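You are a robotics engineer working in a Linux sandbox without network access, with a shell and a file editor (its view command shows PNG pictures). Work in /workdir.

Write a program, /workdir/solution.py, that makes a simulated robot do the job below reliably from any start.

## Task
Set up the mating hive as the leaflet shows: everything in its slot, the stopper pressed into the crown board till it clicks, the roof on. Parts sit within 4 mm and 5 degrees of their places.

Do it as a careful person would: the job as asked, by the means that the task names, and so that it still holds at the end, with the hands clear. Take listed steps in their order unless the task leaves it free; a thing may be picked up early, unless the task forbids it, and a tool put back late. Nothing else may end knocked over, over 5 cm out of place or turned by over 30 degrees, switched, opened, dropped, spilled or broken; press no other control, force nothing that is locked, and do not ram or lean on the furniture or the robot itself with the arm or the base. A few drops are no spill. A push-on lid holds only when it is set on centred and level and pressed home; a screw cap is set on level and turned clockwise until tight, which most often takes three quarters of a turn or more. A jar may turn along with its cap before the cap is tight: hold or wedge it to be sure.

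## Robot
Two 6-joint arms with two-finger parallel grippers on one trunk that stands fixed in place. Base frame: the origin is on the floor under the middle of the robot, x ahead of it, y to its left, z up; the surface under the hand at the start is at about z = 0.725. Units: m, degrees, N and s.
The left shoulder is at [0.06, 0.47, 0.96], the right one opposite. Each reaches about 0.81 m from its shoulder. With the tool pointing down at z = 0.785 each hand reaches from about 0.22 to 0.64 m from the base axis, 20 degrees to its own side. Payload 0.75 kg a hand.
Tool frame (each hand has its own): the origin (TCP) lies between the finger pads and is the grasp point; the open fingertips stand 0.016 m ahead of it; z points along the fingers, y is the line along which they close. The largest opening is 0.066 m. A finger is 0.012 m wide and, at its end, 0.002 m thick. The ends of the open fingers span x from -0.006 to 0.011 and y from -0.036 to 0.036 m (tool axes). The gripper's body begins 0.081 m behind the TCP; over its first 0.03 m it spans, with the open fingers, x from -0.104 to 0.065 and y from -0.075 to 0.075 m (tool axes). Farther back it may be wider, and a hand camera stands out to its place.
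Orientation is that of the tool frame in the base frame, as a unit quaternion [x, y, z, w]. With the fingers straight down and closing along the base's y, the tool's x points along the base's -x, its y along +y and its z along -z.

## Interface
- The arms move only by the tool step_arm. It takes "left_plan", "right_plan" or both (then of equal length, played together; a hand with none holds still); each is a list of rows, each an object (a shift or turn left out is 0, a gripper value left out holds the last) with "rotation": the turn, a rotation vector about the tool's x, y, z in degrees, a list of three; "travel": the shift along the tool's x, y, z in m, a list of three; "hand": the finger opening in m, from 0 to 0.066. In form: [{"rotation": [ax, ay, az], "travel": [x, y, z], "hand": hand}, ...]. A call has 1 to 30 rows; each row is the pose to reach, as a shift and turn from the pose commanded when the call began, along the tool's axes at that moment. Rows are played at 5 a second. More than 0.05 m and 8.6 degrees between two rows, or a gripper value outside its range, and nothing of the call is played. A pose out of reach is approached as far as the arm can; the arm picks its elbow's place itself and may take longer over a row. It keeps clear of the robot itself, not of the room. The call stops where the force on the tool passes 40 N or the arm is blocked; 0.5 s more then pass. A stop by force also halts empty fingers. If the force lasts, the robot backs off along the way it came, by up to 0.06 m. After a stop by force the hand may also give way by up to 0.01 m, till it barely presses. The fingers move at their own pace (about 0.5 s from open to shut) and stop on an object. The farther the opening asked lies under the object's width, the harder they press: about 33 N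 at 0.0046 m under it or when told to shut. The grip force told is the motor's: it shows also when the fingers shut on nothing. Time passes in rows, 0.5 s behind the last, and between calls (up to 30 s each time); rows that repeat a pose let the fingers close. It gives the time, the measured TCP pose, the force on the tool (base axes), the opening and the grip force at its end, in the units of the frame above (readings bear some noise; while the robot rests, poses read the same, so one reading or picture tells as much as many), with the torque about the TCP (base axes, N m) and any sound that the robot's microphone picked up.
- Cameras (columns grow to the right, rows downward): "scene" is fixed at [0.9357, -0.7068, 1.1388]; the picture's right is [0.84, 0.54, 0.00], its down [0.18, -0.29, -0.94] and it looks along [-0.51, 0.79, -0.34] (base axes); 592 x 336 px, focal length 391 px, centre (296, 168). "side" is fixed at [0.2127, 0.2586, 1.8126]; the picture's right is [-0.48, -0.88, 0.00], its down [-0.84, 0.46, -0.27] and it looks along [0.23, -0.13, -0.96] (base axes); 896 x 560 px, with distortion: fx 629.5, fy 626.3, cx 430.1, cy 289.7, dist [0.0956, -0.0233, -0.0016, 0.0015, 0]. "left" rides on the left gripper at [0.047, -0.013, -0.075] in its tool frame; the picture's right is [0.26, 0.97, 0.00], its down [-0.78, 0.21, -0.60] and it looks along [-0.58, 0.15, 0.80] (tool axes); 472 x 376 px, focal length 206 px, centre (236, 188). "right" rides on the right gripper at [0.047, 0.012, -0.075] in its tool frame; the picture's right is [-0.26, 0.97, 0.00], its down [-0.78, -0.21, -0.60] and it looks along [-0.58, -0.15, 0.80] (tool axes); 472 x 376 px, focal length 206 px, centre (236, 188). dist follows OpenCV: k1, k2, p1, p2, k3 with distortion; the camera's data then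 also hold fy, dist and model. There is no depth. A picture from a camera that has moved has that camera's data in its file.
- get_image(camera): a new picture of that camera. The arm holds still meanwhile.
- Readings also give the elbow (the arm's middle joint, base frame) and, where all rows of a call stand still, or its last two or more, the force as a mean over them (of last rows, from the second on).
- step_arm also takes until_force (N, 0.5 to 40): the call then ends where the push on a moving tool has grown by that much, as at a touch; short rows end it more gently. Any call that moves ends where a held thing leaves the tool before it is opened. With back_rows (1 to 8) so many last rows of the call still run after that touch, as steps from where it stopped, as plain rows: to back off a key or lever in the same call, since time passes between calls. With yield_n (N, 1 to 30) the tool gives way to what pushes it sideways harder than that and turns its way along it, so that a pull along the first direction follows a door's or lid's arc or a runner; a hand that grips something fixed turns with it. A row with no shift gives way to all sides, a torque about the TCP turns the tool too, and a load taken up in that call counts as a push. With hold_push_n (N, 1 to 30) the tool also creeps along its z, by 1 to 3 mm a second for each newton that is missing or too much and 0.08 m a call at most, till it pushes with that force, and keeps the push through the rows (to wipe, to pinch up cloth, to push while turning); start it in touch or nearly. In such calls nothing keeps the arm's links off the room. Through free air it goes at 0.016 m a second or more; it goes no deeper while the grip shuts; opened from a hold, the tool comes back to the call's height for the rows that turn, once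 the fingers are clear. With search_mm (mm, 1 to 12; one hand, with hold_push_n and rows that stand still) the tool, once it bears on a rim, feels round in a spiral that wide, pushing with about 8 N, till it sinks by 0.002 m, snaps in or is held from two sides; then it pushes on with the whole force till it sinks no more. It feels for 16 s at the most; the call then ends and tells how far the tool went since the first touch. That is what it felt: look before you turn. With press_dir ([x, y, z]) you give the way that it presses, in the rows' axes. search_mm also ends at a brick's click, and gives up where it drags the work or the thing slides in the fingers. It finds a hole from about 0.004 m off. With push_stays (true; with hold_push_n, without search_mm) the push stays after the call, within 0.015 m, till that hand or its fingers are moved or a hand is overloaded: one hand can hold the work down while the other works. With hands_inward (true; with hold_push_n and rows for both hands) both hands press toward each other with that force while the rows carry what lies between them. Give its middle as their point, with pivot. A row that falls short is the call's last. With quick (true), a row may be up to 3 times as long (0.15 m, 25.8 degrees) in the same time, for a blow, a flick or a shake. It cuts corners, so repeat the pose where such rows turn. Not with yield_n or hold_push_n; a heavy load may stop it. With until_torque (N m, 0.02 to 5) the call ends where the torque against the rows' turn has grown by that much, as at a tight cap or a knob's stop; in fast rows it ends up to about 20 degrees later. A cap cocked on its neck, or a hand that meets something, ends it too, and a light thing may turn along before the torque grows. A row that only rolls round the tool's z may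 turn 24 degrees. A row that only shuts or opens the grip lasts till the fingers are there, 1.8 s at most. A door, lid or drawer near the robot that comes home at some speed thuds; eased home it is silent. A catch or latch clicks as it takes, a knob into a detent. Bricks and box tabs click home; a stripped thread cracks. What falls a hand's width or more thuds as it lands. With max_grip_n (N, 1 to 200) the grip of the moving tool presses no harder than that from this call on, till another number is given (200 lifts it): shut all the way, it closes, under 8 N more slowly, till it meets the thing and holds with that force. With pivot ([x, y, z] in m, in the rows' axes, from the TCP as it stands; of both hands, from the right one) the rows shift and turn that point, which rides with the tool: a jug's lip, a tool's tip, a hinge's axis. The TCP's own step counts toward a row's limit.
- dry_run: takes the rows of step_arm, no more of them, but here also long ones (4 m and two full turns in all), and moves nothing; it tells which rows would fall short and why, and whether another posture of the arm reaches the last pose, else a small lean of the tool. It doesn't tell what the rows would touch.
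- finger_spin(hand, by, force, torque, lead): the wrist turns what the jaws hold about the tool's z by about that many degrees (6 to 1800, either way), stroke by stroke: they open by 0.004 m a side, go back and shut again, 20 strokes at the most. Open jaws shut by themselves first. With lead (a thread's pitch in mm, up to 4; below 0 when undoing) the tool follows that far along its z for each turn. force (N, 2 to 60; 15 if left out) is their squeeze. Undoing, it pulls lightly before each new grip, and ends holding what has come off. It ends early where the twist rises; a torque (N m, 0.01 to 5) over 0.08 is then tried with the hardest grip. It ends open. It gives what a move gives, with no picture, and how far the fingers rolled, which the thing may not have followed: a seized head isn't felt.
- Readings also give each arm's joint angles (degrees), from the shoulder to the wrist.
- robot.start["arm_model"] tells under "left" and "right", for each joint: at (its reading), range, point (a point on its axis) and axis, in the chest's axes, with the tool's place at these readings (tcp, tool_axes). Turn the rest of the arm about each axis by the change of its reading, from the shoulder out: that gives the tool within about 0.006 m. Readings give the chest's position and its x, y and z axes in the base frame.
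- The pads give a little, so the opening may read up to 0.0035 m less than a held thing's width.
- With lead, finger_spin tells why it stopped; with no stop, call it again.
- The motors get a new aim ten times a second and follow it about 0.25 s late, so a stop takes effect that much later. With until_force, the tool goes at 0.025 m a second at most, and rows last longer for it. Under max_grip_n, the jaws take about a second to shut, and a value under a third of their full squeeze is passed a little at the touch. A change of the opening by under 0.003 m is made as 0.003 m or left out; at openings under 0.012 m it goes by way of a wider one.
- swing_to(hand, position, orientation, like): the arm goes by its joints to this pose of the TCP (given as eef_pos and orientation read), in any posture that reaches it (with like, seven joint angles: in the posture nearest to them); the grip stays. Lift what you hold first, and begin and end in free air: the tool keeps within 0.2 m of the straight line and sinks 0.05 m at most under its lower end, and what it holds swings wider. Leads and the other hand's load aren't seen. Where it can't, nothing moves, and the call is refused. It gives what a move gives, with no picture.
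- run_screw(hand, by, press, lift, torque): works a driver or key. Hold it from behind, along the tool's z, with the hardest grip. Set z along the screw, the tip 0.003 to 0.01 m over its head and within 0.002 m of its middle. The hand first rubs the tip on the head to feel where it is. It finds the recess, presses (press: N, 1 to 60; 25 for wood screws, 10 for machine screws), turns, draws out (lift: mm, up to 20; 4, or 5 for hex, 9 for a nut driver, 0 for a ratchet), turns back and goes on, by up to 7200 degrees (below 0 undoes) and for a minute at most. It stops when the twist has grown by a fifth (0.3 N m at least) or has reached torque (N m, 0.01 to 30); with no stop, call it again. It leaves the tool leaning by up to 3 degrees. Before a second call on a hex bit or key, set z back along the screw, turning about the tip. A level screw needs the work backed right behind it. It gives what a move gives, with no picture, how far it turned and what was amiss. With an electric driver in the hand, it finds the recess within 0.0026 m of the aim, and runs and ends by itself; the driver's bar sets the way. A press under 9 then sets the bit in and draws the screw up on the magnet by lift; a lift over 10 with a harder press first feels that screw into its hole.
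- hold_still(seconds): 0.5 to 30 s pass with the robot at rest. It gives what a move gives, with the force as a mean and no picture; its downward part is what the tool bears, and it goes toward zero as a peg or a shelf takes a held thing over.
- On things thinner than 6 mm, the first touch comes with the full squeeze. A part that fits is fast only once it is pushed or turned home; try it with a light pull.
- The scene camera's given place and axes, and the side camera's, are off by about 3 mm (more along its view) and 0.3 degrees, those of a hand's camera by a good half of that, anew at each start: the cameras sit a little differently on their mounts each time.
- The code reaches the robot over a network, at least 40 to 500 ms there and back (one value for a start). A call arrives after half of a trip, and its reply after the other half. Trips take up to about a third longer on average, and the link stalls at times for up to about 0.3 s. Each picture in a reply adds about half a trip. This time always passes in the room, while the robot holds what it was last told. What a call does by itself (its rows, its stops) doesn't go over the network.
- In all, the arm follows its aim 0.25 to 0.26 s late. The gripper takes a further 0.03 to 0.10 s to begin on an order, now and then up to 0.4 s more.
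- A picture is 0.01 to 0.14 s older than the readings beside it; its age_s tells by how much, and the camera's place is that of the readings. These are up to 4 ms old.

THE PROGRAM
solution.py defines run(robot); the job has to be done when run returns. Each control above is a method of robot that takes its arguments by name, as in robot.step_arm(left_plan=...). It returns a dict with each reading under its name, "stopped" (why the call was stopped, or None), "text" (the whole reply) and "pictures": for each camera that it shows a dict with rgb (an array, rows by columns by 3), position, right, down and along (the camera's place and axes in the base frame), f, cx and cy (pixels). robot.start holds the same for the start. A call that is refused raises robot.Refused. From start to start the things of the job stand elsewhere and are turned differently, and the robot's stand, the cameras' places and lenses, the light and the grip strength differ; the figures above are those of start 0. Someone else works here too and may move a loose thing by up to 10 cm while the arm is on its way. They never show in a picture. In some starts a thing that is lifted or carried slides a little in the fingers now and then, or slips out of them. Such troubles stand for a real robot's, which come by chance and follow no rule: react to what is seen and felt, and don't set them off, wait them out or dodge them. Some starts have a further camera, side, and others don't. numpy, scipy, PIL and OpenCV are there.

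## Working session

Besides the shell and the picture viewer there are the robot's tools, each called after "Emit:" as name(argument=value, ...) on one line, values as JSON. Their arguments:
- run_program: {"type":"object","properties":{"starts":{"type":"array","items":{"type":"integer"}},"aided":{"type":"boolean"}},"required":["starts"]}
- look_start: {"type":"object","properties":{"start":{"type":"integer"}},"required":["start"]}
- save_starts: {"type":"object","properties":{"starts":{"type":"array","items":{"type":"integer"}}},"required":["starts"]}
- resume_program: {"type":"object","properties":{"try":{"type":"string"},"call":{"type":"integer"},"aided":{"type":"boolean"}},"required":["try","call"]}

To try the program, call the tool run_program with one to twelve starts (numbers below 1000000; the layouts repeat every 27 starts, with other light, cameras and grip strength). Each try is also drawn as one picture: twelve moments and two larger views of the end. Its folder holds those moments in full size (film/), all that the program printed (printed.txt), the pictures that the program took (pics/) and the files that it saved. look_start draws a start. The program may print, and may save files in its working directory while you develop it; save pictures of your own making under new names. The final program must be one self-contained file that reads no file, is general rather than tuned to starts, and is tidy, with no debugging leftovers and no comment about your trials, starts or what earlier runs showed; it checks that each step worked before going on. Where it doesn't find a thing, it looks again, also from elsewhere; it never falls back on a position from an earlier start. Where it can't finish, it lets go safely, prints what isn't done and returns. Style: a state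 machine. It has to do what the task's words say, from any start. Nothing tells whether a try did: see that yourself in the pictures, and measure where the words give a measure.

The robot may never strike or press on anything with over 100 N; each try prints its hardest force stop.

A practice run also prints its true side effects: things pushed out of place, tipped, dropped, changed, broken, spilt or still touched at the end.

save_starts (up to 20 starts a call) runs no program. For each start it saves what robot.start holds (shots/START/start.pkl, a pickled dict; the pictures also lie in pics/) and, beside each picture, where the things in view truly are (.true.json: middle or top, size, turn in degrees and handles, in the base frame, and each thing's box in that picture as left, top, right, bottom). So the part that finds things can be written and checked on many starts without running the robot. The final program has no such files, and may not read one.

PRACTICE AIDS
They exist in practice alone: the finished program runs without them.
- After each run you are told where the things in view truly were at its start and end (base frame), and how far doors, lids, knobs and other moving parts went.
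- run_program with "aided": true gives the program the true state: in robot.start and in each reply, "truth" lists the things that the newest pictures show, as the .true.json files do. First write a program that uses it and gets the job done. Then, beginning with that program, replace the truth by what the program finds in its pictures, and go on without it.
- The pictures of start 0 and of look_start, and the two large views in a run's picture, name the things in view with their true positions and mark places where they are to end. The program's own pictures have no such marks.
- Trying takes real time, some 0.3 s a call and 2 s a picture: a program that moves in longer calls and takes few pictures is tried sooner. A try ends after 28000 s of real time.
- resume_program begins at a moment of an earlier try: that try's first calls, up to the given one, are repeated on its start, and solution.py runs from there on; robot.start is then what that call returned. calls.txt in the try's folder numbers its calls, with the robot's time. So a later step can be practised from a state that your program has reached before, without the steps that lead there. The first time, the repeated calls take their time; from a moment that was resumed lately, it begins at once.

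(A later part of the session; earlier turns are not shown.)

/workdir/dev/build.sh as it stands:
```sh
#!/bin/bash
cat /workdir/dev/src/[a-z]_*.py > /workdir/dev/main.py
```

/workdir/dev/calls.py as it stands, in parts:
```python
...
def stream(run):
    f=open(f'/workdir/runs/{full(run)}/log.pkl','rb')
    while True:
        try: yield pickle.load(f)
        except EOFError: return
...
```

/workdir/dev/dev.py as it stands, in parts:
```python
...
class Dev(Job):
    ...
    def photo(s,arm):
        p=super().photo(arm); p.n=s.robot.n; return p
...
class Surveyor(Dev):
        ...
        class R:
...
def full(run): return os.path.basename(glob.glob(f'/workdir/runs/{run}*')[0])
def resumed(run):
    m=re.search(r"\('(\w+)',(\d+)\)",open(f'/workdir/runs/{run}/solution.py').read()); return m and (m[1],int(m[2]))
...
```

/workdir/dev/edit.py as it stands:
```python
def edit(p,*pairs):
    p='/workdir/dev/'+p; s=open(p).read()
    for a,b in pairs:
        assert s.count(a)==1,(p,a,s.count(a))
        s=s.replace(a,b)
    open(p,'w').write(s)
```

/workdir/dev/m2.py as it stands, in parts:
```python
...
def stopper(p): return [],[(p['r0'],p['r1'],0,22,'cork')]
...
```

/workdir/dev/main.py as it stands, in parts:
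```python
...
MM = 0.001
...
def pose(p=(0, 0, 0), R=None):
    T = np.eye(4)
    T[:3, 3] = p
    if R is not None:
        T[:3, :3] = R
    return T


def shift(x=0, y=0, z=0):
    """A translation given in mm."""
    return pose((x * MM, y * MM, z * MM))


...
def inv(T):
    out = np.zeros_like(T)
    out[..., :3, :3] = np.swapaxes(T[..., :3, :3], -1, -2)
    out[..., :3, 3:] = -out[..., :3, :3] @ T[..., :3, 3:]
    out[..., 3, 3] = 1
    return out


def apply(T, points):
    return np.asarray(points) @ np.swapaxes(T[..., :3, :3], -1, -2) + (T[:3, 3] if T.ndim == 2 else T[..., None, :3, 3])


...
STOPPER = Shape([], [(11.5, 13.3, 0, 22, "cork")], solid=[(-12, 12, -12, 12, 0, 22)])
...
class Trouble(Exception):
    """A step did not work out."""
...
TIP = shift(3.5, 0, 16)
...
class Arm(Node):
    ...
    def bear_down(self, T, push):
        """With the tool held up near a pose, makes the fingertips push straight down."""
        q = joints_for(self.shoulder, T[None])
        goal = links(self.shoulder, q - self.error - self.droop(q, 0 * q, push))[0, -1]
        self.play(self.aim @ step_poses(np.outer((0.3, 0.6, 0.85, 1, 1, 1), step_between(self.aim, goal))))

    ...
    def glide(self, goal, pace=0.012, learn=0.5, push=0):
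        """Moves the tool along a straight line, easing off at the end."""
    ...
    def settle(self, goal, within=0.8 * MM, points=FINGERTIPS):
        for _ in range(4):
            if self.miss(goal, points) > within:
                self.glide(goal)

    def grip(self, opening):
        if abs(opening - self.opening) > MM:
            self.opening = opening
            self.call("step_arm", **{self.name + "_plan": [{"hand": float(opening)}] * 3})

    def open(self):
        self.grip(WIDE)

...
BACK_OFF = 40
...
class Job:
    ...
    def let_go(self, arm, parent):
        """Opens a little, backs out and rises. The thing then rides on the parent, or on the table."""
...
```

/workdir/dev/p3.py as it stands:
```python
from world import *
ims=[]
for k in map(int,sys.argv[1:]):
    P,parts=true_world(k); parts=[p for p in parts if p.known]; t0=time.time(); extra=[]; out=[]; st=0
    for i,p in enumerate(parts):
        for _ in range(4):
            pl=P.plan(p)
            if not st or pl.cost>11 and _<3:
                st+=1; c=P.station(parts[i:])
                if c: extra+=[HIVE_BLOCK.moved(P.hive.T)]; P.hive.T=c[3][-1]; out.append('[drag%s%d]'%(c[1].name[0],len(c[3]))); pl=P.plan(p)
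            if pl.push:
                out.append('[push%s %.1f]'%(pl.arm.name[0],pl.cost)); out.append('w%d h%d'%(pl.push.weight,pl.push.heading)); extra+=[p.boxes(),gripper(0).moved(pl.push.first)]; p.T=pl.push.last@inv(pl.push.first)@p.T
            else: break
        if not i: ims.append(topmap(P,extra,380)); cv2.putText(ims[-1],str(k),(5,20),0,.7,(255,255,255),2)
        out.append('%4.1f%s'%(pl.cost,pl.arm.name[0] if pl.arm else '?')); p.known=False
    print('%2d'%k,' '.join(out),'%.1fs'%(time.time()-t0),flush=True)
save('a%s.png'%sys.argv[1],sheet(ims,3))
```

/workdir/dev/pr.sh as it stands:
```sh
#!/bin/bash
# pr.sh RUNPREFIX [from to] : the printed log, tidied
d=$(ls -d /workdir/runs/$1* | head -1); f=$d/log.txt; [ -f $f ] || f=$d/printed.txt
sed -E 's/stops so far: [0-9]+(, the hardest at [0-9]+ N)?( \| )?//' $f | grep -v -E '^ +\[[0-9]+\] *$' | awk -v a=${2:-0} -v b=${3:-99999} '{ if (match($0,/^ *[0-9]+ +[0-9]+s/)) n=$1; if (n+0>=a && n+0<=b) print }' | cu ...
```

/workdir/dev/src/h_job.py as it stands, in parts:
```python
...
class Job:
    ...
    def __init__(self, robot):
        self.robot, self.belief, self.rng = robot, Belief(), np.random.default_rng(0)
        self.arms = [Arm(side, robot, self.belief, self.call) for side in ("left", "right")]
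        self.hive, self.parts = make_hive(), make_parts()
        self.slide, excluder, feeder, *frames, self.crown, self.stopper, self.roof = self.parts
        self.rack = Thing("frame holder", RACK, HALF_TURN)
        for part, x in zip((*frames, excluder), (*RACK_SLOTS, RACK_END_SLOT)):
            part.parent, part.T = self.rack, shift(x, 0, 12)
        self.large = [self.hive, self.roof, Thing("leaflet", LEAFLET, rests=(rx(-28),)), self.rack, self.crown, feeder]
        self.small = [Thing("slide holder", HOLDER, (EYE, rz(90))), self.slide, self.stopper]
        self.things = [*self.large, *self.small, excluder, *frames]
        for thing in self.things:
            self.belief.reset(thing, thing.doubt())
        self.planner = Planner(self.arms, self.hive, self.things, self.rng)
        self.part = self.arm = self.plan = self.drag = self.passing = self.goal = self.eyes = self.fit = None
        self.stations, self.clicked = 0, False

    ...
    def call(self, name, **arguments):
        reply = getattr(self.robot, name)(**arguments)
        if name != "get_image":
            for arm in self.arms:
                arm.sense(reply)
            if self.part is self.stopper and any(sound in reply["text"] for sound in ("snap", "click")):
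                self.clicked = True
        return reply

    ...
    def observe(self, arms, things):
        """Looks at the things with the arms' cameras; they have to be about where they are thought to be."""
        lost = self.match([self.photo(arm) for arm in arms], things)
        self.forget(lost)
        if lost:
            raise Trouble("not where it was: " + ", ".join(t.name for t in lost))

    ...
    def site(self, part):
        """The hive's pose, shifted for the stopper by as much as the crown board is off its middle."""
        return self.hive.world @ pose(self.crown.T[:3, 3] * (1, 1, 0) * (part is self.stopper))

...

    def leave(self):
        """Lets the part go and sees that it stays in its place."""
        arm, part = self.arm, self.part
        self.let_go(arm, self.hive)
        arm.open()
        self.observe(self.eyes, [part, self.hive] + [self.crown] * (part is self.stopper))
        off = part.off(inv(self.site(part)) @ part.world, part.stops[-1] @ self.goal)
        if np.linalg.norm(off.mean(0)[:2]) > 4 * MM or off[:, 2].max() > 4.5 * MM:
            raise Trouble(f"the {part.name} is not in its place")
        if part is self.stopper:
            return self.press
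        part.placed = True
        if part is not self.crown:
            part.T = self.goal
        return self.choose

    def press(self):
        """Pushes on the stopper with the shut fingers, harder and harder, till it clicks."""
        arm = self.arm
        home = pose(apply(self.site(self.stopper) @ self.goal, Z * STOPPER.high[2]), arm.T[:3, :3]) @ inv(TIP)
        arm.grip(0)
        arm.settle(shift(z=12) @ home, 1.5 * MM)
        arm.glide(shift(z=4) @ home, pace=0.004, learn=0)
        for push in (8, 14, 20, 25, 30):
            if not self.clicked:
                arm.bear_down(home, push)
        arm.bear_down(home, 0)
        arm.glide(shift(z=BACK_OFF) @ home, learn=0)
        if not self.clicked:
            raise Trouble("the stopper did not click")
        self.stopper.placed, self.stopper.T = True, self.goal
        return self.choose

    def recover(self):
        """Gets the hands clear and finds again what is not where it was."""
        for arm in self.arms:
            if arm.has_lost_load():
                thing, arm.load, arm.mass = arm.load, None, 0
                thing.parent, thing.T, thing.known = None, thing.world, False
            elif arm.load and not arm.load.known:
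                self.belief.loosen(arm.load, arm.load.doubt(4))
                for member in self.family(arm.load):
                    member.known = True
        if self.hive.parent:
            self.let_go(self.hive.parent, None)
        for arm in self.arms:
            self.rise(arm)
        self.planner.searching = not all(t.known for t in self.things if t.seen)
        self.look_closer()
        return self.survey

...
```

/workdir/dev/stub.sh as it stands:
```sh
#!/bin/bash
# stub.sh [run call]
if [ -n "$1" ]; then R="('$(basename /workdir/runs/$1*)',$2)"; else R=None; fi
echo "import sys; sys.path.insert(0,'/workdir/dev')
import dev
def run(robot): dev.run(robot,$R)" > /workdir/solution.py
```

```bash
cd /workdir/dev; cat calls.py; python3 calls.py 028_start7 512 523; python3 calls.py 028_start8 509 520;  python3 calls.py 028_start2 547 561; ./pr.sh 028_start7 623 720 | grep -E "heard|Trouble|lower|Taking"; for r in 028_start8 028_start2 028_start4; do ./pr.sh $r | grep -E "heard"; done
```

```text
# calls.py RUN n0 n1 [names]
from dev import *
def stream(run):
    f=open(f'/workdir/runs/{full(run)}/log.pkl','rb')
    while True:
        try: yield pickle.load(f)
        except EOFError: return
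if __name__=='__main__':
    R=resumed(full(sys.argv[1])); n=(R[1] if R else 0)-1; n0,n1=map(int,sys.argv[2:4]); names=sys.argv[4:]
    for name,a,r in stream(sys.argv[1]):
        if isinstance(r,str): print('   refused',r); continue
        n+=1
        if n>n1: break
        if n<n0: continue
        tr=[(u['name'][:8],u['centre'],u['yaw'],u['tilt']) for u in r.get('truth') or () if any(x in u['name'] for x in names)]
        if name=='get_image': print(n,'pic',a['camera'],tr); continue
        side='left' if 'left_plan' in a or a.get('hand')=='left' else 'right'; plan=a.get(side+'_plan',[{}])
        print(n,'%.1f'%r['clock'],name[:5],side[0],len(plan),(np.array(plan[-1].get('travel',[0,0,0]))*1000).round(0),np.round(plan[-1].get('rotation',[0,0,0]),0),plan[-1].get('hand',''),'->',r[side+'_eef_pos'],'F',r[side+'_ft_force'],'w',r[side+'_width'],r[side+'_grasp_force'],tr,(r['stopped'] or '')[:60])
512 pic right []
513 pic left []
514 893.1 step_ r 3 [0 0 0] [0 0 0] 0.0 -> [0.3988, -0.0079, 0.9121] F [1.9, 3.1, -1.9] w 0.0 20.1 [] 
515 895.0 step_ r 6 [-4. -1. 42.] [ 1. -1.  0.]  -> [0.3997, 0.002, 0.8877] F [-3.2, -4.0, -0.5] w 0.0 20.4 [] 
516 896.8 step_ r 6 [-5.  2.  9.] [ 0. -0.  0.]  -> [0.4005, 0.0005, 0.8797] F [-1.3, -1.9, 1.1] w 0.0 20.6 [] 
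517 898.7 step_ r 6 [-9. -3. 12.] [ 1. -2.  0.]  -> [0.4005, -0.0009, 0.8763] F [1.7, -0.8, 14.2] w 0.0 20.2 [] 
518 900.5 step_ r 6 [-8. -1. 12.] [ 1. -2.  0.]  -> [0.3947, 0.0017, 0.8727] F [-5.0, -4.6, 17.4] w 0.0 20.6 [] 
519 902.4 step_ r 6 [-8. -1. 12.] [ 1. -2.  0.]  -> [0.3929, 0.0013, 0.8715] F [-7.1, -7.8, 24.4] w 0.0 20.4 [] 
520 904.2 step_ r 6 [-7. -1. 10.] [ 0. -1.  0.]  -> [0.3914, 0.0009, 0.8699] F [-7.8, -6.8, 30.1] w 0.0 19.8 [] 
521 905.8 step_ r 6 [-7. -1. 10.] [ 0. -1.  0.]  -> [0.3894, 0.0021, 0.8704] F [0.5, -0.1, 2.9] w 0.0 0.0 [] stopped in row 5 (right hand): the force on the tool passed 
522 907.9 step_ r 7 [ 10.   1. -30.] [-1.  1. -0.]  -> [0.3919, 0.0013, 0.8863] F [2.3, 2.1, -2.4] w 0.0 0.0 [] 
523 909.9 step_ r 7 [  9.  -5. -30.] [ 0. -0. -0.]  -> [0.3909, 0.0012, 0.9182] F [1.3, 2.2, -2.2] w 0.0 0.0 [] 
509 pic right []
510 pic left []
511 1105.9 step_ r 3 [0 0 0] [0 0 0] 0.0 -> [0.3395, 0.0734, 0.9299] F [-1.6, -2.3, -1.4] w 0.0 25.3 [] 
512 1108.4 step_ r 8 [-13.  -5.  57.] [ 1. -2. -0.]  -> [0.341, 0.0805, 0.8861] F [0.2, 0.2, 1.7] w 0.0 25.8 [] 
513 1110.5 step_ r 6 [-2. -0.  7.] [-0.  0. -0.]  -> [0.3411, 0.0806, 0.8789] F [0.2, 1.5, 0.8] w 0.0 25.9 [] 
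514 1112.6 step_ r 6 [-7. -1. 12.] [ 0. -1.  0.]  -> [0.3415, 0.081, 0.8776] F [2.1, 1.3, 14.8] w 0.0 26.0 [] 
515 1114.8 step_ r 6 [-9. -2. 14.] [ 1. -2.  0.]  -> [0.3355, 0.0826, 0.8738] F [-3.9, -4.7, 17.3] w 0.0 25.8 [] 
516 1116.9 step_ r 6 [-9. -2. 14.] [ 1. -2.  0.]  -> [0.3344, 0.0823, 0.8731] F [-4.7, -6.9, 23.3] w 0.0 25.6 [] 
517 1119.0 step_ r 6 [-7. -2. 12.] [ 0. -1.  0.]  -> [0.3328, 0.082, 0.8711] F [-3.2, -4.5, 30.2] w 0.0 25.8 [] 
518 1121.1 step_ r 6 [-7. -2. 12.] [ 0. -1.  0.]  -> [0.3291, 0.0826, 0.871] F [-1.0, -1.5, 0.6] w 0.0 0.0 [] stopped in row 6 (right hand): the force on the tool passed 
519 1123.4 step_ r 7 [ 11.   2. -31.] [-1.  1.  0.]  -> [0.3301, 0.0822, 0.8861] F [-0.3, -0.3, -3.2] w 0.0 0.0 [] 
520 1125.6 step_ r 7 [  9.   1. -31.] [-0.  0.  0.]  -> [0.331, 0.0808, 0.9198] F [0.2, 0.4, -3.4] w 0.0 0.0 [] 
547 pic right []
548 pic left []
549 1207.2 step_ r 3 [0 0 0] [0 0 0] 0.0 -> [0.4726, 0.1092, 0.9286] F [7.5, 8.1, 0.7] w 0.0 25.8 [] 
550 1209.8 step_ r 8 [37.  7. 53.] [-0.  1.  0.]  -> [0.4746, 0.1219, 0.884] F [-4.5, -7.1, 0.1] w 0.0 25.9 [] 
551 1211.6 step_ r 4 [-22.   0. -19.] [-0. -2. -0.]  -> [0.4712, 0.1241, 0.8933] F [4.6, 6.3, -2.3] w 0.0 25.8 [] 
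552 1213.4 step_ r 5 [27. -3. 19.] [ 0.  3. -0.]  -> [0.4725, 0.1213, 0.8817] F [-5.8, -7.8, -0.8] w 0.0 26.0 [] 
553 1215.1 step_ r 4 [-17.  -0. -15.] [ 0. -2.  1.]  -> [0.473, 0.121, 0.8818] F [1.0, 2.3, -1.3] w 0.0 25.9 [] 
554 1217.0 step_ r 5 [27.  1. 22.] [-0.  2. -0.]  -> [0.4735, 0.122, 0.8786] F [-0.8, -0.7, 4.1] w 0.0 25.3 [] 
555 1219.2 step_ r 6 [15.  2.  9.] [-0.  2. -0.]  -> [0.4737, 0.1223, 0.8779] F [2.7, 3.2, 10.7] w 0.0 25.9 [] 
556 1221.2 step_ r 6 [20.  2. 12.] [-0.  2.  0.]  -> [0.4743, 0.1192, 0.8721] F [0.0, -1.8, 18.5] w 0.0 25.6 [] 
557 1223.4 step_ r 6 [20.  2. 12.] [-0.  2.  0.]  -> [0.4744, 0.1189, 0.8716] F [-6.3, -6.5, 23.5] w 0.0 25.4 [] 
558 1225.5 step_ r 6 [16.  1. 11.] [-0.  2.  0.]  -> [0.4747, 0.119, 0.871] F [-5.4, -9.0, 32.2] w 0.0 26.2 [] 
559 1227.2 step_ r 6 [16.  1. 11.] [-0.  2.  0.]  -> [0.4773, 0.1187, 0.8724] F [2.6, 3.6, 2.8] w 0.0001 0.2 [] stopped in row 5 (right hand): the force on the tool passed 
560 1229.5 step_ r 7 [-27.  -4. -24.] [ 0. -1. -0.]  -> [0.4761, 0.1174, 0.8897] F [0.5, 0.1, -1.9] w 0.0 0.0 [] 
561 1231.6 step_ r 6 [-16.   2. -14.] [-0. -0. -0.]  -> [0.4757, 0.1196, 0.9124] F [7.7, 9.8, -1.1] w 0.0 0.0 [] 
 633  1098s    lower True [-0.1  0.6 -2.1] miss 1.0 F [-3.4 -2.5  0.2]
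 645  1119s    lower True [0.7 0.7 0.1] miss 1.1 F [0.4 0.7 0.5]
 652  1127s    lower True [ 0.3 -0.1  1. ] miss 0.5 F [-2.5 -1.9  1.7]
   [667] heard: snap
Taking the hive roof
 677  1168s    lower True [ 0.2 -0.6  1.6] miss 0.9 F [ 0.4 -0.8  1.9]
 692  1198s    lower True [-0.7  0.3 -0.7] miss 0.9 F [  6.9 -10.5  -2.4]
 699  1206s    lower True [ 0.2  0.1 -0.1] miss 0.5 F [ 1.  -2.5  3.4]
   [563] heard: snap
   [603] heard: snap
   [486] heard: snap
```

```bash
cd /workdir/dev; cat > c2.py <<'E'
from calls import *
run=sys.argv[1]; n0,n1=map(int,sys.argv[2:4]); R=resumed(full(run)); n=(R[1] if R else 0)-1
for name,a,r in stream(run):
    if isinstance(r,str): continue
    n+=1
    if n>n1: break
    if n<n0: continue
    tr=[(u['centre'],u['tilt']) for u in r.get('truth') or () if 'stopper' in u['name']]
    if name=='get_image': print(n,'pic',tr); continue
    side='left' if 'left_plan' in a or a.get('hand')=='left' else 'right'
    T=pose(r[side+'_eef_pos'],Rotation.from_quat(r[side+'_orientation']).as_matrix())
    print(n,side[0],'tip',((T@TIP)[:3,3]*1000).round(1),'z',T[:3,2].round(2),'x',T[:3,0].round(2),'F',r[side+'_ft_force'],'M',r[side+'_moment'],'SNAP' if 'snap' in r['text'] else '',tr)
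E
python3 c2.py 028_start7 512 522;  python3 c2.py 028_start7 660 672; echo; python3 c2.py 028_start8 509 519; python3 c2.py 028_start8 555 567; echo; python3 c2.py 028_start2 547 560; python3 c2.py 028_start2 594 607; echo; python3 c2.py 028_start4 478 490
```

```text
512 pic [([0.401, 0.01, 0.85], 0)]
513 pic [([0.401, 0.01, 0.85], 0)]
514 r tip [399.8   0.2 897.9] z [ 0.02  0.31 -0.95] x [0.21 0.93 0.3 ] F [1.9, 3.1, -1.9] M [-0.04, -0.03, 0.0]  [([0.401, 0.01, 0.85], 0)]
515 r tip [400.6  10.1 873.5] z [ 0.01  0.3  -0.95] x [0.21 0.93 0.3 ] F [-3.2, -4.0, -0.5] M [0.08, -0.1, -0.02]  [([0.401, 0.01, 0.85], 0)]
516 r tip [401.4   8.6 865.5] z [ 0.01  0.3  -0.95] x [0.21 0.93 0.3 ] F [-1.3, -1.9, 1.1] M [0.1, -0.03, -0.05]  [([0.401, 0.01, 0.85], 0)]
517 r tip [401.5   7.1 862.1] z [ 0.02  0.3  -0.95] x [0.21 0.93 0.29] F [1.7, -0.8, 14.2] M [-0.09, 0.17, 0.04]  [([0.402, 0.009, 0.849], 5)]
518 r tip [395.5   9.6 858.4] z [ 0.01  0.29 -0.96] x [0.21 0.94 0.29] F [-5.0, -4.6, 17.4] M [0.13, 0.0, -0.06]  [([0.4, 0.011, 0.846], 18)]
519 r tip [393.6   9.1 857.1] z [ 0.    0.28 -0.96] x [0.2  0.94 0.28] F [-7.1, -7.8, 24.4] M [0.06, -0.06, -0.05]  [([0.399, 0.011, 0.845], 24)]
520 r tip [392.    8.7 855.5] z [-0.    0.28 -0.96] x [0.2  0.94 0.27] F [-7.8, -6.8, 30.1] M [0.12, -0.02, -0.06]  [([0.399, 0.011, 0.846], 29)]
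521 r tip [390.    9.9 856. ] z [-0.01  0.28 -0.96] x [0.2  0.94 0.27] F [0.5, -0.1, 2.9] M [-0.04, 0.1, -0.01]  [([0.402, 0.012, 0.847], 25)]
522 r tip [392.6   9.1 871.9] z [-0.    0.28 -0.96] x [0.2  0.94 0.27] F [2.3, 2.1, -2.4] M [0.1, -0.04, -0.05]  [([0.402, 0.012, 0.848], 20)]
660 pic [([0.405, 0.012, 0.85], 0)]
661 pic [([0.405, 0.012, 0.85], 0)]
662 r tip [404.2   3.5 902.6] z [-0.    0.27 -0.96] x [-0.21 -0.94 -0.26] F [-1.6, 0.0, -1.9] M [0.05, -0.12, 0.02]  [([0.405, 0.012, 0.85], 0)]
663 r tip [405.3  11.2 871.3] z [-0.01  0.26 -0.97] x [-0.21 -0.95 -0.25] F [-4.8, -4.9, 0.1] M [-0.07, 0.08, -0.02]  [([0.405, 0.012, 0.85], 0)]
664 r tip [404.8  12.7 873.4] z [-0.    0.27 -0.96] x [-0.21 -0.94 -0.26] F [2.9, 5.4, -1.4] M [0.0, -0.02, 0.03]  [([0.405, 0.012, 0.85], 0)]
665 r tip [403.7  13.  864.7] z [-0.01  0.27 -0.96] x [-0.21 -0.94 -0.26] F [-4.0, -4.5, 0.0] M [0.1, -0.03, -0.03]  [([0.405, 0.012, 0.85], 0)]
666 r tip [404.   12.6 862.9] z [-0.    0.26 -0.96] x [-0.21 -0.94 -0.26] F [-0.5, -2.9, 12.0] M [0.04, -0.06, -0.01]  [([0.405, 0.012, 0.849], 1)]
667 r tip [403.9  11.7 861.7] z [-0.01  0.26 -0.97] x [-0.21 -0.94 -0.25] F [-3.1, -3.1, 17.0] M [0.01, -0.09, -0.04] SNAP [([0.405, 0.011, 0.848], 4)]
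668 r tip [403.5  12.3 862.3] z [-0.    0.26 -0.97] x [-0.21 -0.94 -0.25] F [2.1, 3.8, 2.0] M [-0.09, 0.08, 0.05]  [([0.405, 0.012, 0.848], 2)]
669 r tip [404.3  11.3 899.3] z [-0.01  0.26 -0.97] x [-0.21 -0.95 -0.25] F [0.5, 0.3, -2.5] M [0.1, -0.06, -0.04]  [([0.405, 0.012, 0.848], 0)]
670 l tip [337.4 283.4 892.8] z [ 0.05  0.19 -0.98] x [ 0.02 -0.98 -0.19] F [4.3, -3.1, -0.7] M [0.04, 0.14, 0.08]  [([0.405, 0.012, 0.848], 0)]
671 pic [([0.405, 0.012, 0.848], 0)]
672 l tip [337.4 283.7 893. ] z [ 0.05  0.19 -0.98] x [ 0.02 -0.98 -0.19] F [3.5, -2.8, -0.7] M [0.11, 0.04, 0.01]  [([0.405, 0.012, 0.848], 0)]

509 pic [([0.343, 0.087, 0.85], 0)]
510 pic [([0.343, 0.087, 0.85], 0)]
511 r tip [340.7  81.3 915.6] z [ 0.06  0.29 -0.96] x [0.08 0.95 0.29] F [-1.6, -2.3, -1.4] M [0.12, -0.01, -0.04]  [([0.343, 0.087, 0.85], 0)]
512 r tip [342.2  88.4 871.8] z [ 0.06  0.29 -0.96] x [0.08 0.95 0.29] F [0.2, 0.2, 1.7] M [-0.13, 0.02, 0.0]  [([0.343, 0.087, 0.85], 0)]
513 r tip [342.3  88.6 864.6] z [ 0.06  0.29 -0.96] x [0.08 0.95 0.29] F [0.2, 1.5, 0.8] M [-0.11, 0.03, 0.0]  [([0.343, 0.087, 0.85], 0)]
514 r tip [342.8  89.  863.4] z [ 0.06  0.29 -0.95] x [0.08 0.95 0.3 ] F [2.1, 1.3, 14.8] M [-0.13, 0.07, 0.01]  [([0.343, 0.087, 0.849], 1)]
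515 r tip [336.6  90.5 859.5] z [ 0.05  0.29 -0.96] x [0.08 0.95 0.29] F [-3.9, -4.7, 17.3] M [0.09, -0.03, -0.02]  [([0.341, 0.088, 0.846], 18)]
516 r tip [335.5  90.2 858.8] z [ 0.05  0.28 -0.96] x [0.08 0.96 0.29] F [-4.7, -6.9, 23.3] M [0.13, 0.02, -0.05]  [([0.341, 0.088, 0.845], 22)]
517 r tip [333.8  89.8 856.7] z [ 0.05  0.28 -0.96] x [0.07 0.96 0.28] F [-3.2, -4.5, 30.2] M [0.01, 0.0, -0.07]  [([0.34, 0.088, 0.845], 28)]
518 r tip [330.   90.4 856.6] z [ 0.04  0.28 -0.96] x [0.07 0.96 0.28] F [-1.0, -1.5, 0.6] M [0.0, -0.01, 0.02]  [([0.343, 0.089, 0.847], 24)]
519 r tip [331.   89.9 871.7] z [ 0.04  0.27 -0.96] x [0.08 0.96 0.27] F [-0.3, -0.3, -3.2] M [0.14, -0.03, -0.02]  [([0.343, 0.089, 0.848], 19)]
555 l tip [346.4  93.  895.3] z [-0. -0. -1.] x [-0.58 -0.81  0.  ] F [0.4, 0.5, -1.9] M [-0.09, -0.09, 0.02]  [([0.345, 0.089, 0.85], 0)]
556 pic [([0.345, 0.089, 0.85], 0)]
557 pic [([0.345, 0.089, 0.85], 0)]
558 l tip [346.4  93.1 897.6] z [-0. -0. -1.] x [-0.58 -0.81  0.  ] F [-0.4, 0.3, -1.9] M [-0.12, -0.06, 0.0]  [([0.345, 0.089, 0.85], 0)]
559 l tip [345.1  92.9 870.7] z [ 0. -0. -1.] x [-0.58 -0.81  0.  ] F [0.5, -0.4, 2.1] M [0.03, 0.07, 0.03]  [([0.345, 0.089, 0.85], 0)]
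560 l tip [345.2  91.8 863.2] z [ 0. -0. -1.] x [-0.58 -0.81  0.  ] F [1.6, 0.4, 1.7] M [0.07, 0.07, 0.0]  [([0.345, 0.089, 0.85], 0)]
561 l tip [345.5  91.9 860.5] z [-0. -0. -1.] x [-0.59 -0.81  0.  ] F [0.5, -0.5, 13.8] M [0.06, 0.08, -0.03]  [([0.345, 0.088, 0.849], 1)]
562 l tip [345.5  91.8 860.4] z [ 0. -0. -1.] x [-0.59 -0.81  0.  ] F [-1.4, 2.1, 17.4] M [-0.1, 0.02, -0.01]  [([0.345, 0.088, 0.849], 1)]
563 l tip [345.2  92.3 859.5] z [-0.  0. -1.] x [-0.59 -0.81 -0.  ] F [-2.0, 1.5, 29.5] M [-0.02, 0.09, 0.02] SNAP [([0.344, 0.089, 0.848], 0)]
564 l tip [344.8  92.4 859.8] z [-0.  0. -1.] x [-0.59 -0.81 -0.  ] F [-1.3, 2.2, -0.3] M [0.03, 0.04, 0.0]  [([0.344, 0.089, 0.848], 0)]
565 l tip [345.   91.2 898. ] z [-0.01  0.   -1.  ] x [-0.58 -0.81  0.  ] F [1.2, -0.4, -2.5] M [-0.08, -0.07, 0.03]  [([0.344, 0.089, 0.848], 0)]
566 l tip [345.2  90.7 899.4] z [-0. -0. -1.] x [-0.58 -0.81  0.  ] F [1.3, -3.1, -1.2] M [0.08, 0.05, 0.0]  [([0.344, 0.089, 0.848], 0)]
567 l tip [344.7 282.3 898. ] z [ 0.01  0.2  -0.98] x [-0.94  0.34  0.06] F [4.2, -3.2, -1.6] M [-0.03, 0.04, 0.05]  [([0.344, 0.089, 0.848], 0)]

547 pic [([0.476, 0.132, 0.85], 0)]
548 pic [([0.476, 0.132, 0.85], 0)]
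549 r tip [476.6 117.3 914.9] z [ 0.31  0.65 -0.7 ] x [-0.27 -0.64 -0.72] F [7.5, 8.1, 0.7] M [-0.05, 0.1, 0.03]  [([0.476, 0.132, 0.85], 0)]
550 r tip [478.6 130.  870.4] z [ 0.31  0.65 -0.7 ] x [-0.26 -0.64 -0.72] F [-4.5, -7.1, 0.1] M [-0.02, 0.01, -0.03]  [([0.476, 0.132, 0.85], 0)]
551 r tip [475.2 132.3 879.7] z [ 0.31  0.65 -0.69] x [-0.27 -0.64 -0.72] F [4.6, 6.3, -2.3] M [0.06, -0.11, -0.03]  [([0.476, 0.132, 0.85], 0)]
552 r tip [476.4 129.3 867.9] z [ 0.3   0.64 -0.71] x [-0.27 -0.65 -0.71] F [-5.8, -7.8, -0.8] M [0.1, -0.05, -0.01]  [([0.476, 0.132, 0.85], 0)]
553 r tip [476.9 129.  868. ] z [ 0.3   0.64 -0.71] x [-0.28 -0.65 -0.71] F [1.0, 2.3, -1.3] M [0.06, -0.09, 0.0]  [([0.476, 0.132, 0.85], 0)]
554 r tip [477.4 130.1 864.9] z [ 0.3   0.65 -0.7 ] x [-0.27 -0.65 -0.71] F [-0.8, -0.7, 4.1] M [-0.09, 0.08, 0.01]  [([0.476, 0.133, 0.85], 0)]
555 r tip [477.8 130.4 864.3] z [ 0.31  0.65 -0.69] x [-0.26 -0.64 -0.72] F [2.7, 3.2, 10.7] M [0.07, 0.01, 0.01]  [([0.476, 0.132, 0.849], 2)]
556 r tip [478.3 127.2 858.4] z [ 0.31  0.64 -0.7 ] x [-0.26 -0.65 -0.71] F [0.0, -1.8, 18.5] M [-0.1, 0.07, 0.08]  [([0.477, 0.132, 0.845], 20)]
557 r tip [478.4 126.9 857.9] z [ 0.31  0.64 -0.7 ] x [-0.26 -0.65 -0.71] F [-6.3, -6.5, 23.5] M [0.19, -0.09, -0.02]  [([0.477, 0.132, 0.845], 22)]
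558 r tip [478.7 127.  857.3] z [ 0.31  0.64 -0.7 ] x [-0.26 -0.65 -0.71] F [-5.4, -9.0, 32.2] M [-0.02, 0.06, 0.08]  [([0.477, 0.132, 0.845], 24)]
559 r tip [481.4 126.7 858.7] z [ 0.31  0.64 -0.7 ] x [-0.26 -0.65 -0.71] F [2.6, 3.6, 2.8] M [-0.09, 0.04, 0.06]  [([0.478, 0.133, 0.846], 19)]
560 r tip [480.1 125.3 875.9] z [ 0.31  0.64 -0.71] x [-0.27 -0.65 -0.71] F [0.5, 0.1, -1.9] M [0.14, -0.07, -0.03]  [([0.478, 0.133, 0.847], 14)]
594 l tip [473.7 133.6 888.3] z [ 0.05  0.03 -1.  ] x [1.   0.06 0.05] F [1.0, -1.4, -2.7] M [-0.14, -0.03, -0.02]  [([0.476, 0.135, 0.85], 0)]
595 l tip [473.4 133.  896.4] z [ 0.05  0.03 -1.  ] x [1.   0.06 0.05] F [1.8, -1.5, -2.1] M [-0.05, -0.07, -0.02]  [([0.476, 0.135, 0.85], 0)]
596 l tip [473.6 132.9 898.8] z [ 0.06  0.03 -1.  ] x [1.   0.05 0.06] F [3.8, -1.8, -1.4] M [0.07, -0.09, 0.05]  [([0.476, 0.135, 0.85], 0)]
597 pic [([0.476, 0.135, 0.85], 0)]
598 pic [([0.476, 0.135, 0.85], 0)]
599 l tip [474.3 132.2 900. ] z [ 0.06  0.02 -1.  ] x [1.   0.05 0.06] F [3.7, -3.5, -0.7] M [0.09, 0.02, -0.02]  [([0.476, 0.135, 0.85], 0)]
600 l tip [477.1 132.8 870.7] z [ 0.05  0.03 -1.  ] x [1.   0.05 0.05] F [0.3, 0.0, 0.7] M [0.07, 0.08, -0.01]  [([0.476, 0.135, 0.85], 0)]
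601 l tip [476.2 134.7 862.7] z [ 0.05  0.03 -1.  ] x [1.   0.05 0.05] F [0.3, -1.3, 2.2] M [0.07, 0.09, 0.05]  [([0.476, 0.135, 0.85], 0)]
602 l tip [476.2 134.3 860.4] z [ 0.06  0.02 -1.  ] x [1.   0.05 0.06] F [2.6, -1.8, 13.3] M [0.04, 0.1, 0.05]  [([0.476, 0.135, 0.849], 1)]
603 l tip [475.7 135.2 859.5] z [ 0.05  0.03 -1.  ] x [1.   0.05 0.05] F [-2.8, 2.2, 16.8] M [-0.05, -0.06, 0.01] SNAP [([0.476, 0.135, 0.848], 3)]
604 l tip [475.8 134.5 860. ] z [ 0.06  0.02 -1.  ] x [1.   0.05 0.06] F [4.6, -3.8, 2.1] M [0.1, 0.05, 0.0]  [([0.476, 0.135, 0.848], 0)]
605 l tip [476.1 136.  899.4] z [ 0.06  0.03 -1.  ] x [1.   0.05 0.06] F [1.1, -1.0, -2.6] M [-0.06, -0.07, -0.03]  [([0.476, 0.135, 0.848], 0)]
606 l tip [476.1 135.9 900.8] z [ 0.06  0.03 -1.  ] x [1.   0.05 0.06] F [0.6, -0.4, -1.7] M [-0.01, -0.12, -0.02]  [([0.476, 0.135, 0.848], 0)]
607 l tip [290.1 399.2 893.3] z [-0.01  0.19 -0.98] x [-0.13  0.97  0.19] F [4.1, -2.0, -1.0] M [-0.06, -0.02, 0.04]  [([0.476, 0.135, 0.848], 0)]

478 r tip [336.1 -24.9 905. ] z [-0.06 -0.07 -1.  ] x [ 0.18 -0.98  0.06] F [0.6, 0.9, -1.8] M [0.11, -0.1, 0.0]  [([0.335, -0.021, 0.85], 0)]
479 r tip [336.1 -24.1 909.2] z [-0.06 -0.07 -1.  ] x [ 0.18 -0.98  0.06] F [2.1, 3.3, -0.1] M [-0.1, -0.02, 0.01]  [([0.335, -0.021, 0.85], 0)]
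480 pic [([0.335, -0.021, 0.85], 0)]
481 pic [([0.335, -0.021, 0.85], 0)]
482 r tip [336.4 -23.1 909. ] z [-0.06 -0.06 -1.  ] x [ 0.18 -0.98  0.05] F [5.0, 7.6, 0.3] M [-0.13, 0.06, -0.04]  [([0.335, -0.021, 0.85], 0)]
483 r tip [336.7 -28.1 869.5] z [-0.06 -0.07 -1.  ] x [ 0.17 -0.98  0.06] F [-0.2, -0.7, 0.5] M [-0.07, 0.07, 0.02]  [([0.335, -0.021, 0.85], 0)]
484 r tip [335.6 -27.8 862.9] z [-0.06 -0.07 -1.  ] x [ 0.17 -0.98  0.06] F [0.4, -0.4, 1.7] M [-0.08, 0.02, 0.01]  [([0.335, -0.021, 0.85], 0)]
485 r tip [336.  -27.1 860.4] z [-0.06 -0.07 -1.  ] x [ 0.17 -0.98  0.06] F [-0.2, 1.2, 10.0] M [-0.08, 0.09, -0.02]  [([0.335, -0.02, 0.85], 1)]
486 r tip [335.2 -26.4 858.9] z [-0.06 -0.07 -1.  ] x [ 0.17 -0.98  0.06] F [-0.7, 1.1, 18.0] M [-0.12, -0.02, 0.01] SNAP [([0.335, -0.02, 0.848], 4)]
487 r tip [335.4 -27.4 859.8] z [-0.06 -0.07 -1.  ] x [ 0.17 -0.98  0.06] F [-1.2, -1.9, 1.0] M [0.09, -0.09, 0.0]  [([0.335, -0.021, 0.848], 1)]
488 r tip [335.9 -26.6 898.9] z [-0.06 -0.07 -1.  ] x [ 0.18 -0.98  0.06] F [0.4, -0.1, -2.8] M [0.12, -0.02, -0.01]  [([0.335, -0.021, 0.848], 0)]
489 l tip [320.4 347.7 892.3] z [ 0.05 -0.02 -1.  ] x [-0.08 -1.    0.02] F [4.3, -1.2, 0.0] M [0.02, 0.1, 0.01]  [([0.335, -0.021, 0.848], 0)]
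490 pic [([0.335, -0.021, 0.848], 0)]
```

```bash
cd /workdir/dev; ls ../runs/028_start7/st ../runs/028_start8/st ../runs/028_start2/st | tr '\n' ' '; ./pr.sh 028_start7 | grep -n -A1 "Taking the stopper" | head -4; ./pr.sh 028_start2 | grep -A1 "Taking the stopper" | head -2;  ./pr.sh 028_start8 | grep -A1 "Taking the stopper" | head -2
cat > ../solution.py <<'E'
import sys; sys.path.insert(0,'/workdir/dev')
import dev
from dev import *
class X(Dev):
    def leave(s):
        arm=s.arm; home=arm.T
        for push in (8,14,20,25,30):
            if not s.clicked: arm.bear_down(home,push)
        arm.bear_down(home,0)
        s.let_go(arm,s.hive); s.photo(arm)
dev.Dev=X
def run(robot): dev.run(robot,('028_start7',CALL))
E
```

```text
../runs/028_start2/st: 0029.pkl 0090.pkl 0160.pkl 0226.pkl 0272.pkl 0337.pkl 0395.pkl 0447.pkl 0466.pkl 0499.pkl 0561.pkl 0605.pkl 0649.pkl  ../runs/028_start7/st: 0028.pkl 0081.pkl 0134.pkl 0192.pkl 0247.pkl 0302.pkl 0379.pkl 0441.pkl 0474.pkl 0523.pkl 0576.pkl 0623.pkl 0669.pkl 0708.pkl  ../runs/028_start8/st: 0055.pkl 0074.pkl 0131.pkl 0187.pkl 0241.pkl 0299.pkl 0350.pkl 0395.pkl 0447.pkl 0478.pkl 0520.pkl 0565.pkl 0600.pkl 174:Taking the stopper
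175- 474   811s take right stopper tilt 15 q [  27.   64.   46.   -8.   58. -150.] w 26.0
--
189:Taking the stopper
Taking the stopper
 499  1107s take right stopper tilt 45 q [  17.   32.  132.   82.   45. -158.] w 26.0
Taking the stopper
 478  1031s take right stopper tilt 15 q [ 15.  27. 122.  27.  22. 115.] w 26.0
```

```bash
cd /workdir; sed -i 's/CALL/474/' solution.py; cat solution.py | tail -1
```

```text
def run(robot): dev.run(robot,('028_start7',474))
```

Emit:
resume_program(try="028_start7", call=474, aided=true)

```text
start 7: the program ran to its end; ended at 900 s after 43 calls; force stops 0; side effects: none; picture: runs/029_start7/film.png
truly, at the start (base frame, m): mating hive middle [0.401, 0.02, 0.784], turned 174.0 degrees; fondant feeder middle [0.278, -0.131, 0.773], turned -116.0 degrees; comb frame middle [0.441, -0.148, 0.781], turned -76.0 degrees; comb frame middle [0.451, -0.191, 0.781], turned -76.0 degrees; comb frame middle [0.462, -0.234, 0.781], turned -76.0 degrees; comb frame middle [0.473, -0.276, 0.781], turned -76.0 degrees; queen excluder middle [0.482, -0.315, 0.786], turned -76.0 degrees; entrance slide middle [0.392, -0.393, 0.73], turned 13.0 degrees; crown board middle [0.502, 0.337, 0.736], turned -86.0 degrees; hive roof middle [0.336, 0.306, 0.758], turned -90.0 degrees; stopper middle [0.632, -0.207, 0.736], turned -119.0 degrees; frame holder middle [0.461, -0.229, 0.738], turned -76.0 degrees; slide holder middle [0.31, -0.25, 0.741], turned 0.0 degrees; leaflet middle [0.712, 0.114, 0.858], turned -83.0 degrees
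truly, at the end (base frame, m): mating hive middle [0.401, 0.019, 0.784], turned 174.0 degrees; fondant feeder middle [0.321, 0.017, 0.785], turned -6.0 degrees; comb frame middle [0.416, 0.007, 0.793], turned -6.0 degrees; comb frame middle [0.381, 0.01, 0.793], turned -6.0 degrees; comb frame middle [0.45, 0.003, 0.793], turned -6.0 degrees; comb frame middle [0.484, -0.001, 0.793], turned 174.0 degrees; queen excluder middle [0.355, 0.014, 0.786], turned -6.0 degrees; entrance slide middle [0.448, 0.082, 0.765], turned 174.0 degrees; crown board middle [0.399, 0.007, 0.848], turned -6.0 degrees; hive roof middle [0.336, 0.306, 0.758], turned -90.0 degrees; stopper middle [0.399, 0.007, 0.848], turned -36.0 degrees; frame holder middle [0.461, -0.229, 0.738], turned -76.0 degrees; slide holder middle [0.31, -0.25, 0.741], turned 0.0 degrees; leaflet middle [0.712, 0.114, 0.858], turned -83.0 degrees
 |  517   900s END placed ['slide', 'exclud', 'feeder', 'fr1', 'fr2', 'fr3', 'fr4', 'board'] real 55s
```

```bash
cd /workdir/dev; python3 c2.py 029_start7 502 517
```

```text
502 r tip [401.7  14.3 857.4] z [ 0.01  0.27 -0.96] x [0.2  0.94 0.27] F [4.0, 3.5, -1.0] M [-0.06, 0.06, -0.01]  [([0.401, 0.01, 0.858], 1)]
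503 r tip [401.9  13.8 857.3] z [ 0.02  0.27 -0.96] x [0.2  0.94 0.27] F [4.6, 6.8, -1.3] M [-0.09, 0.06, 0.0]  [([0.401, 0.009, 0.857], 0)]
504 r tip [403.7  15.  853. ] z [ 0.03  0.28 -0.96] x [0.2  0.94 0.28] F [2.0, 2.7, 9.2] M [-0.13, -0.03, 0.01]  [([0.403, 0.01, 0.853], 1)]
505 r tip [403.4  14.7 853.1] z [ 0.02  0.28 -0.96] x [0.19 0.94 0.28] F [1.7, 0.8, 8.2] M [0.08, -0.16, 0.0]  [([0.403, 0.01, 0.853], 1)]
506 r tip [400.3  12.7 849.6] z [ 0.01  0.27 -0.96] x [0.2  0.94 0.26] F [-1.2, -1.9, 3.4] M [0.19, -0.08, -0.01]  [([0.4, 0.008, 0.85], 1)]
507 pic [([0.4, 0.008, 0.85], 1)]
508 pic [([0.4, 0.008, 0.85], 1)]
509 r tip [400.3  12.3 849.4] z [ 0.02  0.27 -0.96] x [0.2  0.94 0.27] F [1.7, 2.7, 10.4] M [0.22, -0.05, -0.06]  [([0.4, 0.008, 0.85], 0)]
510 r tip [400.1  12.1 848.9] z [ 0.01  0.27 -0.96] x [0.2  0.94 0.27] F [-0.4, -0.7, 17.1] M [0.12, -0.18, 0.0]  [([0.399, 0.008, 0.849], 1)]
511 r tip [400.6  11.9 847.4] z [ 0.02  0.27 -0.96] x [0.2  0.94 0.27] F [5.1, 6.3, 24.2] M [0.05, -0.02, 0.03] SNAP [([0.4, 0.008, 0.848], 1)]
512 r tip [400.2  11.8 847.5] z [ 0.02  0.27 -0.96] x [0.2  0.94 0.27] F [5.4, 6.0, -0.1] M [0.05, -0.13, 0.02]  [([0.399, 0.008, 0.849], 1)]
513 r tip [399.7  11.7 847.7] z [ 0.02  0.27 -0.96] x [0.2  0.94 0.27] F [-1.0, -0.1, 4.1] M [0.08, -0.1, -0.06]  [([0.399, 0.007, 0.848], 0)]
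514 r tip [399.3  10.5 846. ] z [ 0.01  0.26 -0.96] x [0.2  0.94 0.26] F [-1.3, -0.2, 2.4] M [0.07, -0.1, -0.03]  [([0.399, 0.007, 0.848], 0)]
515 r tip [397.   -2.9 881.8] z [ 0.01  0.25 -0.97] x [0.2  0.95 0.25] F [1.2, 2.4, -2.6] M [0.06, -0.09, 0.01]  [([0.399, 0.007, 0.848], 0)]
516 r tip [396.5  -4.1 902.9] z [ 0.    0.25 -0.97] x [0.21 0.95 0.25] F [0.5, -0.7, -1.5] M [0.13, -0.03, -0.02]  [([0.399, 0.007, 0.848], 0)]
517 pic [([0.399, 0.007, 0.848], 0)]
```

```bash
cd /workdir/dev; cat > /tmp/e.py <<'E'
import sys; sys.path.insert(0,'/workdir/dev')
from edit import edit
s=open('src/h_job.py').read()
a=s.index('    def leave(self):'); b=s.index('    def recover(self):')
s=s[:a]+'''    def leave(self):
        """Lets the part go and sees that it stays in its place. The stopper is pushed home first."""
        arm, part = self.arm, self.part
        if part is self.stopper:
            self.push_home(arm.T)
        self.let_go(arm, self.hive)
        arm.open()
        self.observe(self.eyes, [part, self.hive] + [self.crown] * (part is self.stopper))
        off = part.off(inv(self.site(part)) @ part.world, part.stops[-1] @ self.goal)
        if not part.placed and (np.linalg.norm(off.mean(0)[:2]) > 4 * MM or off[:, 2].max() > 4.5 * MM):
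            raise Trouble(f"the {part.name} is not in its place")
        if part is self.stopper and not part.placed:
            return self.press
        part.placed = True
        if part is not self.crown:
            part.T = self.goal
        return self.choose

    def push_home(self, T):
        """Bears down on the stopper, harder and harder, till it clicks."""
        for push in (8, 14, 19, 23, 27):
            if not self.stopper.placed:
                self.arm.bear_down(T, push)
        self.arm.bear_down(T, 0)

    def press(self):
        """Pushes on the stopper's top with both fingertips."""
        arm = self.arm
        home = pose(apply(self.site(self.stopper) @ self.goal, Z * STOPPER.high[2]), arm.T[:3, :3]) @ inv(TIP)
        arm.grip(0.013)
        arm.settle(shift(z=12) @ home, 1.5 * MM)
        arm.glide(shift(z=4) @ home, pace=0.004, learn=0)
        self.push_home(home)
        arm.glide(shift(z=BACK_OFF) @ home, learn=0)
        if not self.stopper.placed:
            raise Trouble("the stopper did not click")
        return self.choose

'''+s[b:]
open('src/h_job.py','w').write(s)
edit('src/h_job.py',
("self.stations, self.clicked = 0, False","self.stations = 0"),
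("""            if self.part is self.stopper and any(sound in reply["text"] for sound in ("snap", "click")):
                self.clicked = True
""","""            if self.part is self.stopper and any(sound in reply["text"] for sound in ("snap", "click")):
                self.stopper.placed = True
"""))
E
python3 /tmp/e.py; ./build.sh; ./stub.sh; python3 p3.py 5 10 11 0 1 3
```

```text
 5 [dragl18] [pushr 17.8] w5 h165 [pushl 16.2] w0 h240 [pushl 17.9] w0 h240  infl  0.0r  0.0r  0.6r  0.2r  3.5r  8.3r  0.0l  0.1r  0.0l 37.5s
10 [dragl31] 10.9r  0.2r  1.0l  0.4r  0.4r  0.5r  2.8r  0.0l  0.4r  0.0l 23.7s
11 [dragl15] [pushr 17.5] w5 h195  8.9r  0.0r  0.0r  0.0r  0.0r  0.2r  2.3r  0.0l  0.4r  0.1l 13.2s
 0 [dragl16]  7.8r  1.6r  0.2l  1.6r  1.2r  1.1r  2.9r  0.0l  0.9r  0.0l 9.4s
 1 [dragl27]  7.8r  0.4r  1.5l  0.5r  0.5r  0.5r  2.8r  0.0l  0.4r  0.0l 5.9s
 3 [dragl13]  7.0r  0.5r  0.2l  0.6r  0.4r  0.4r  2.3r  0.0l  0.4r  0.0l 15.1s
```

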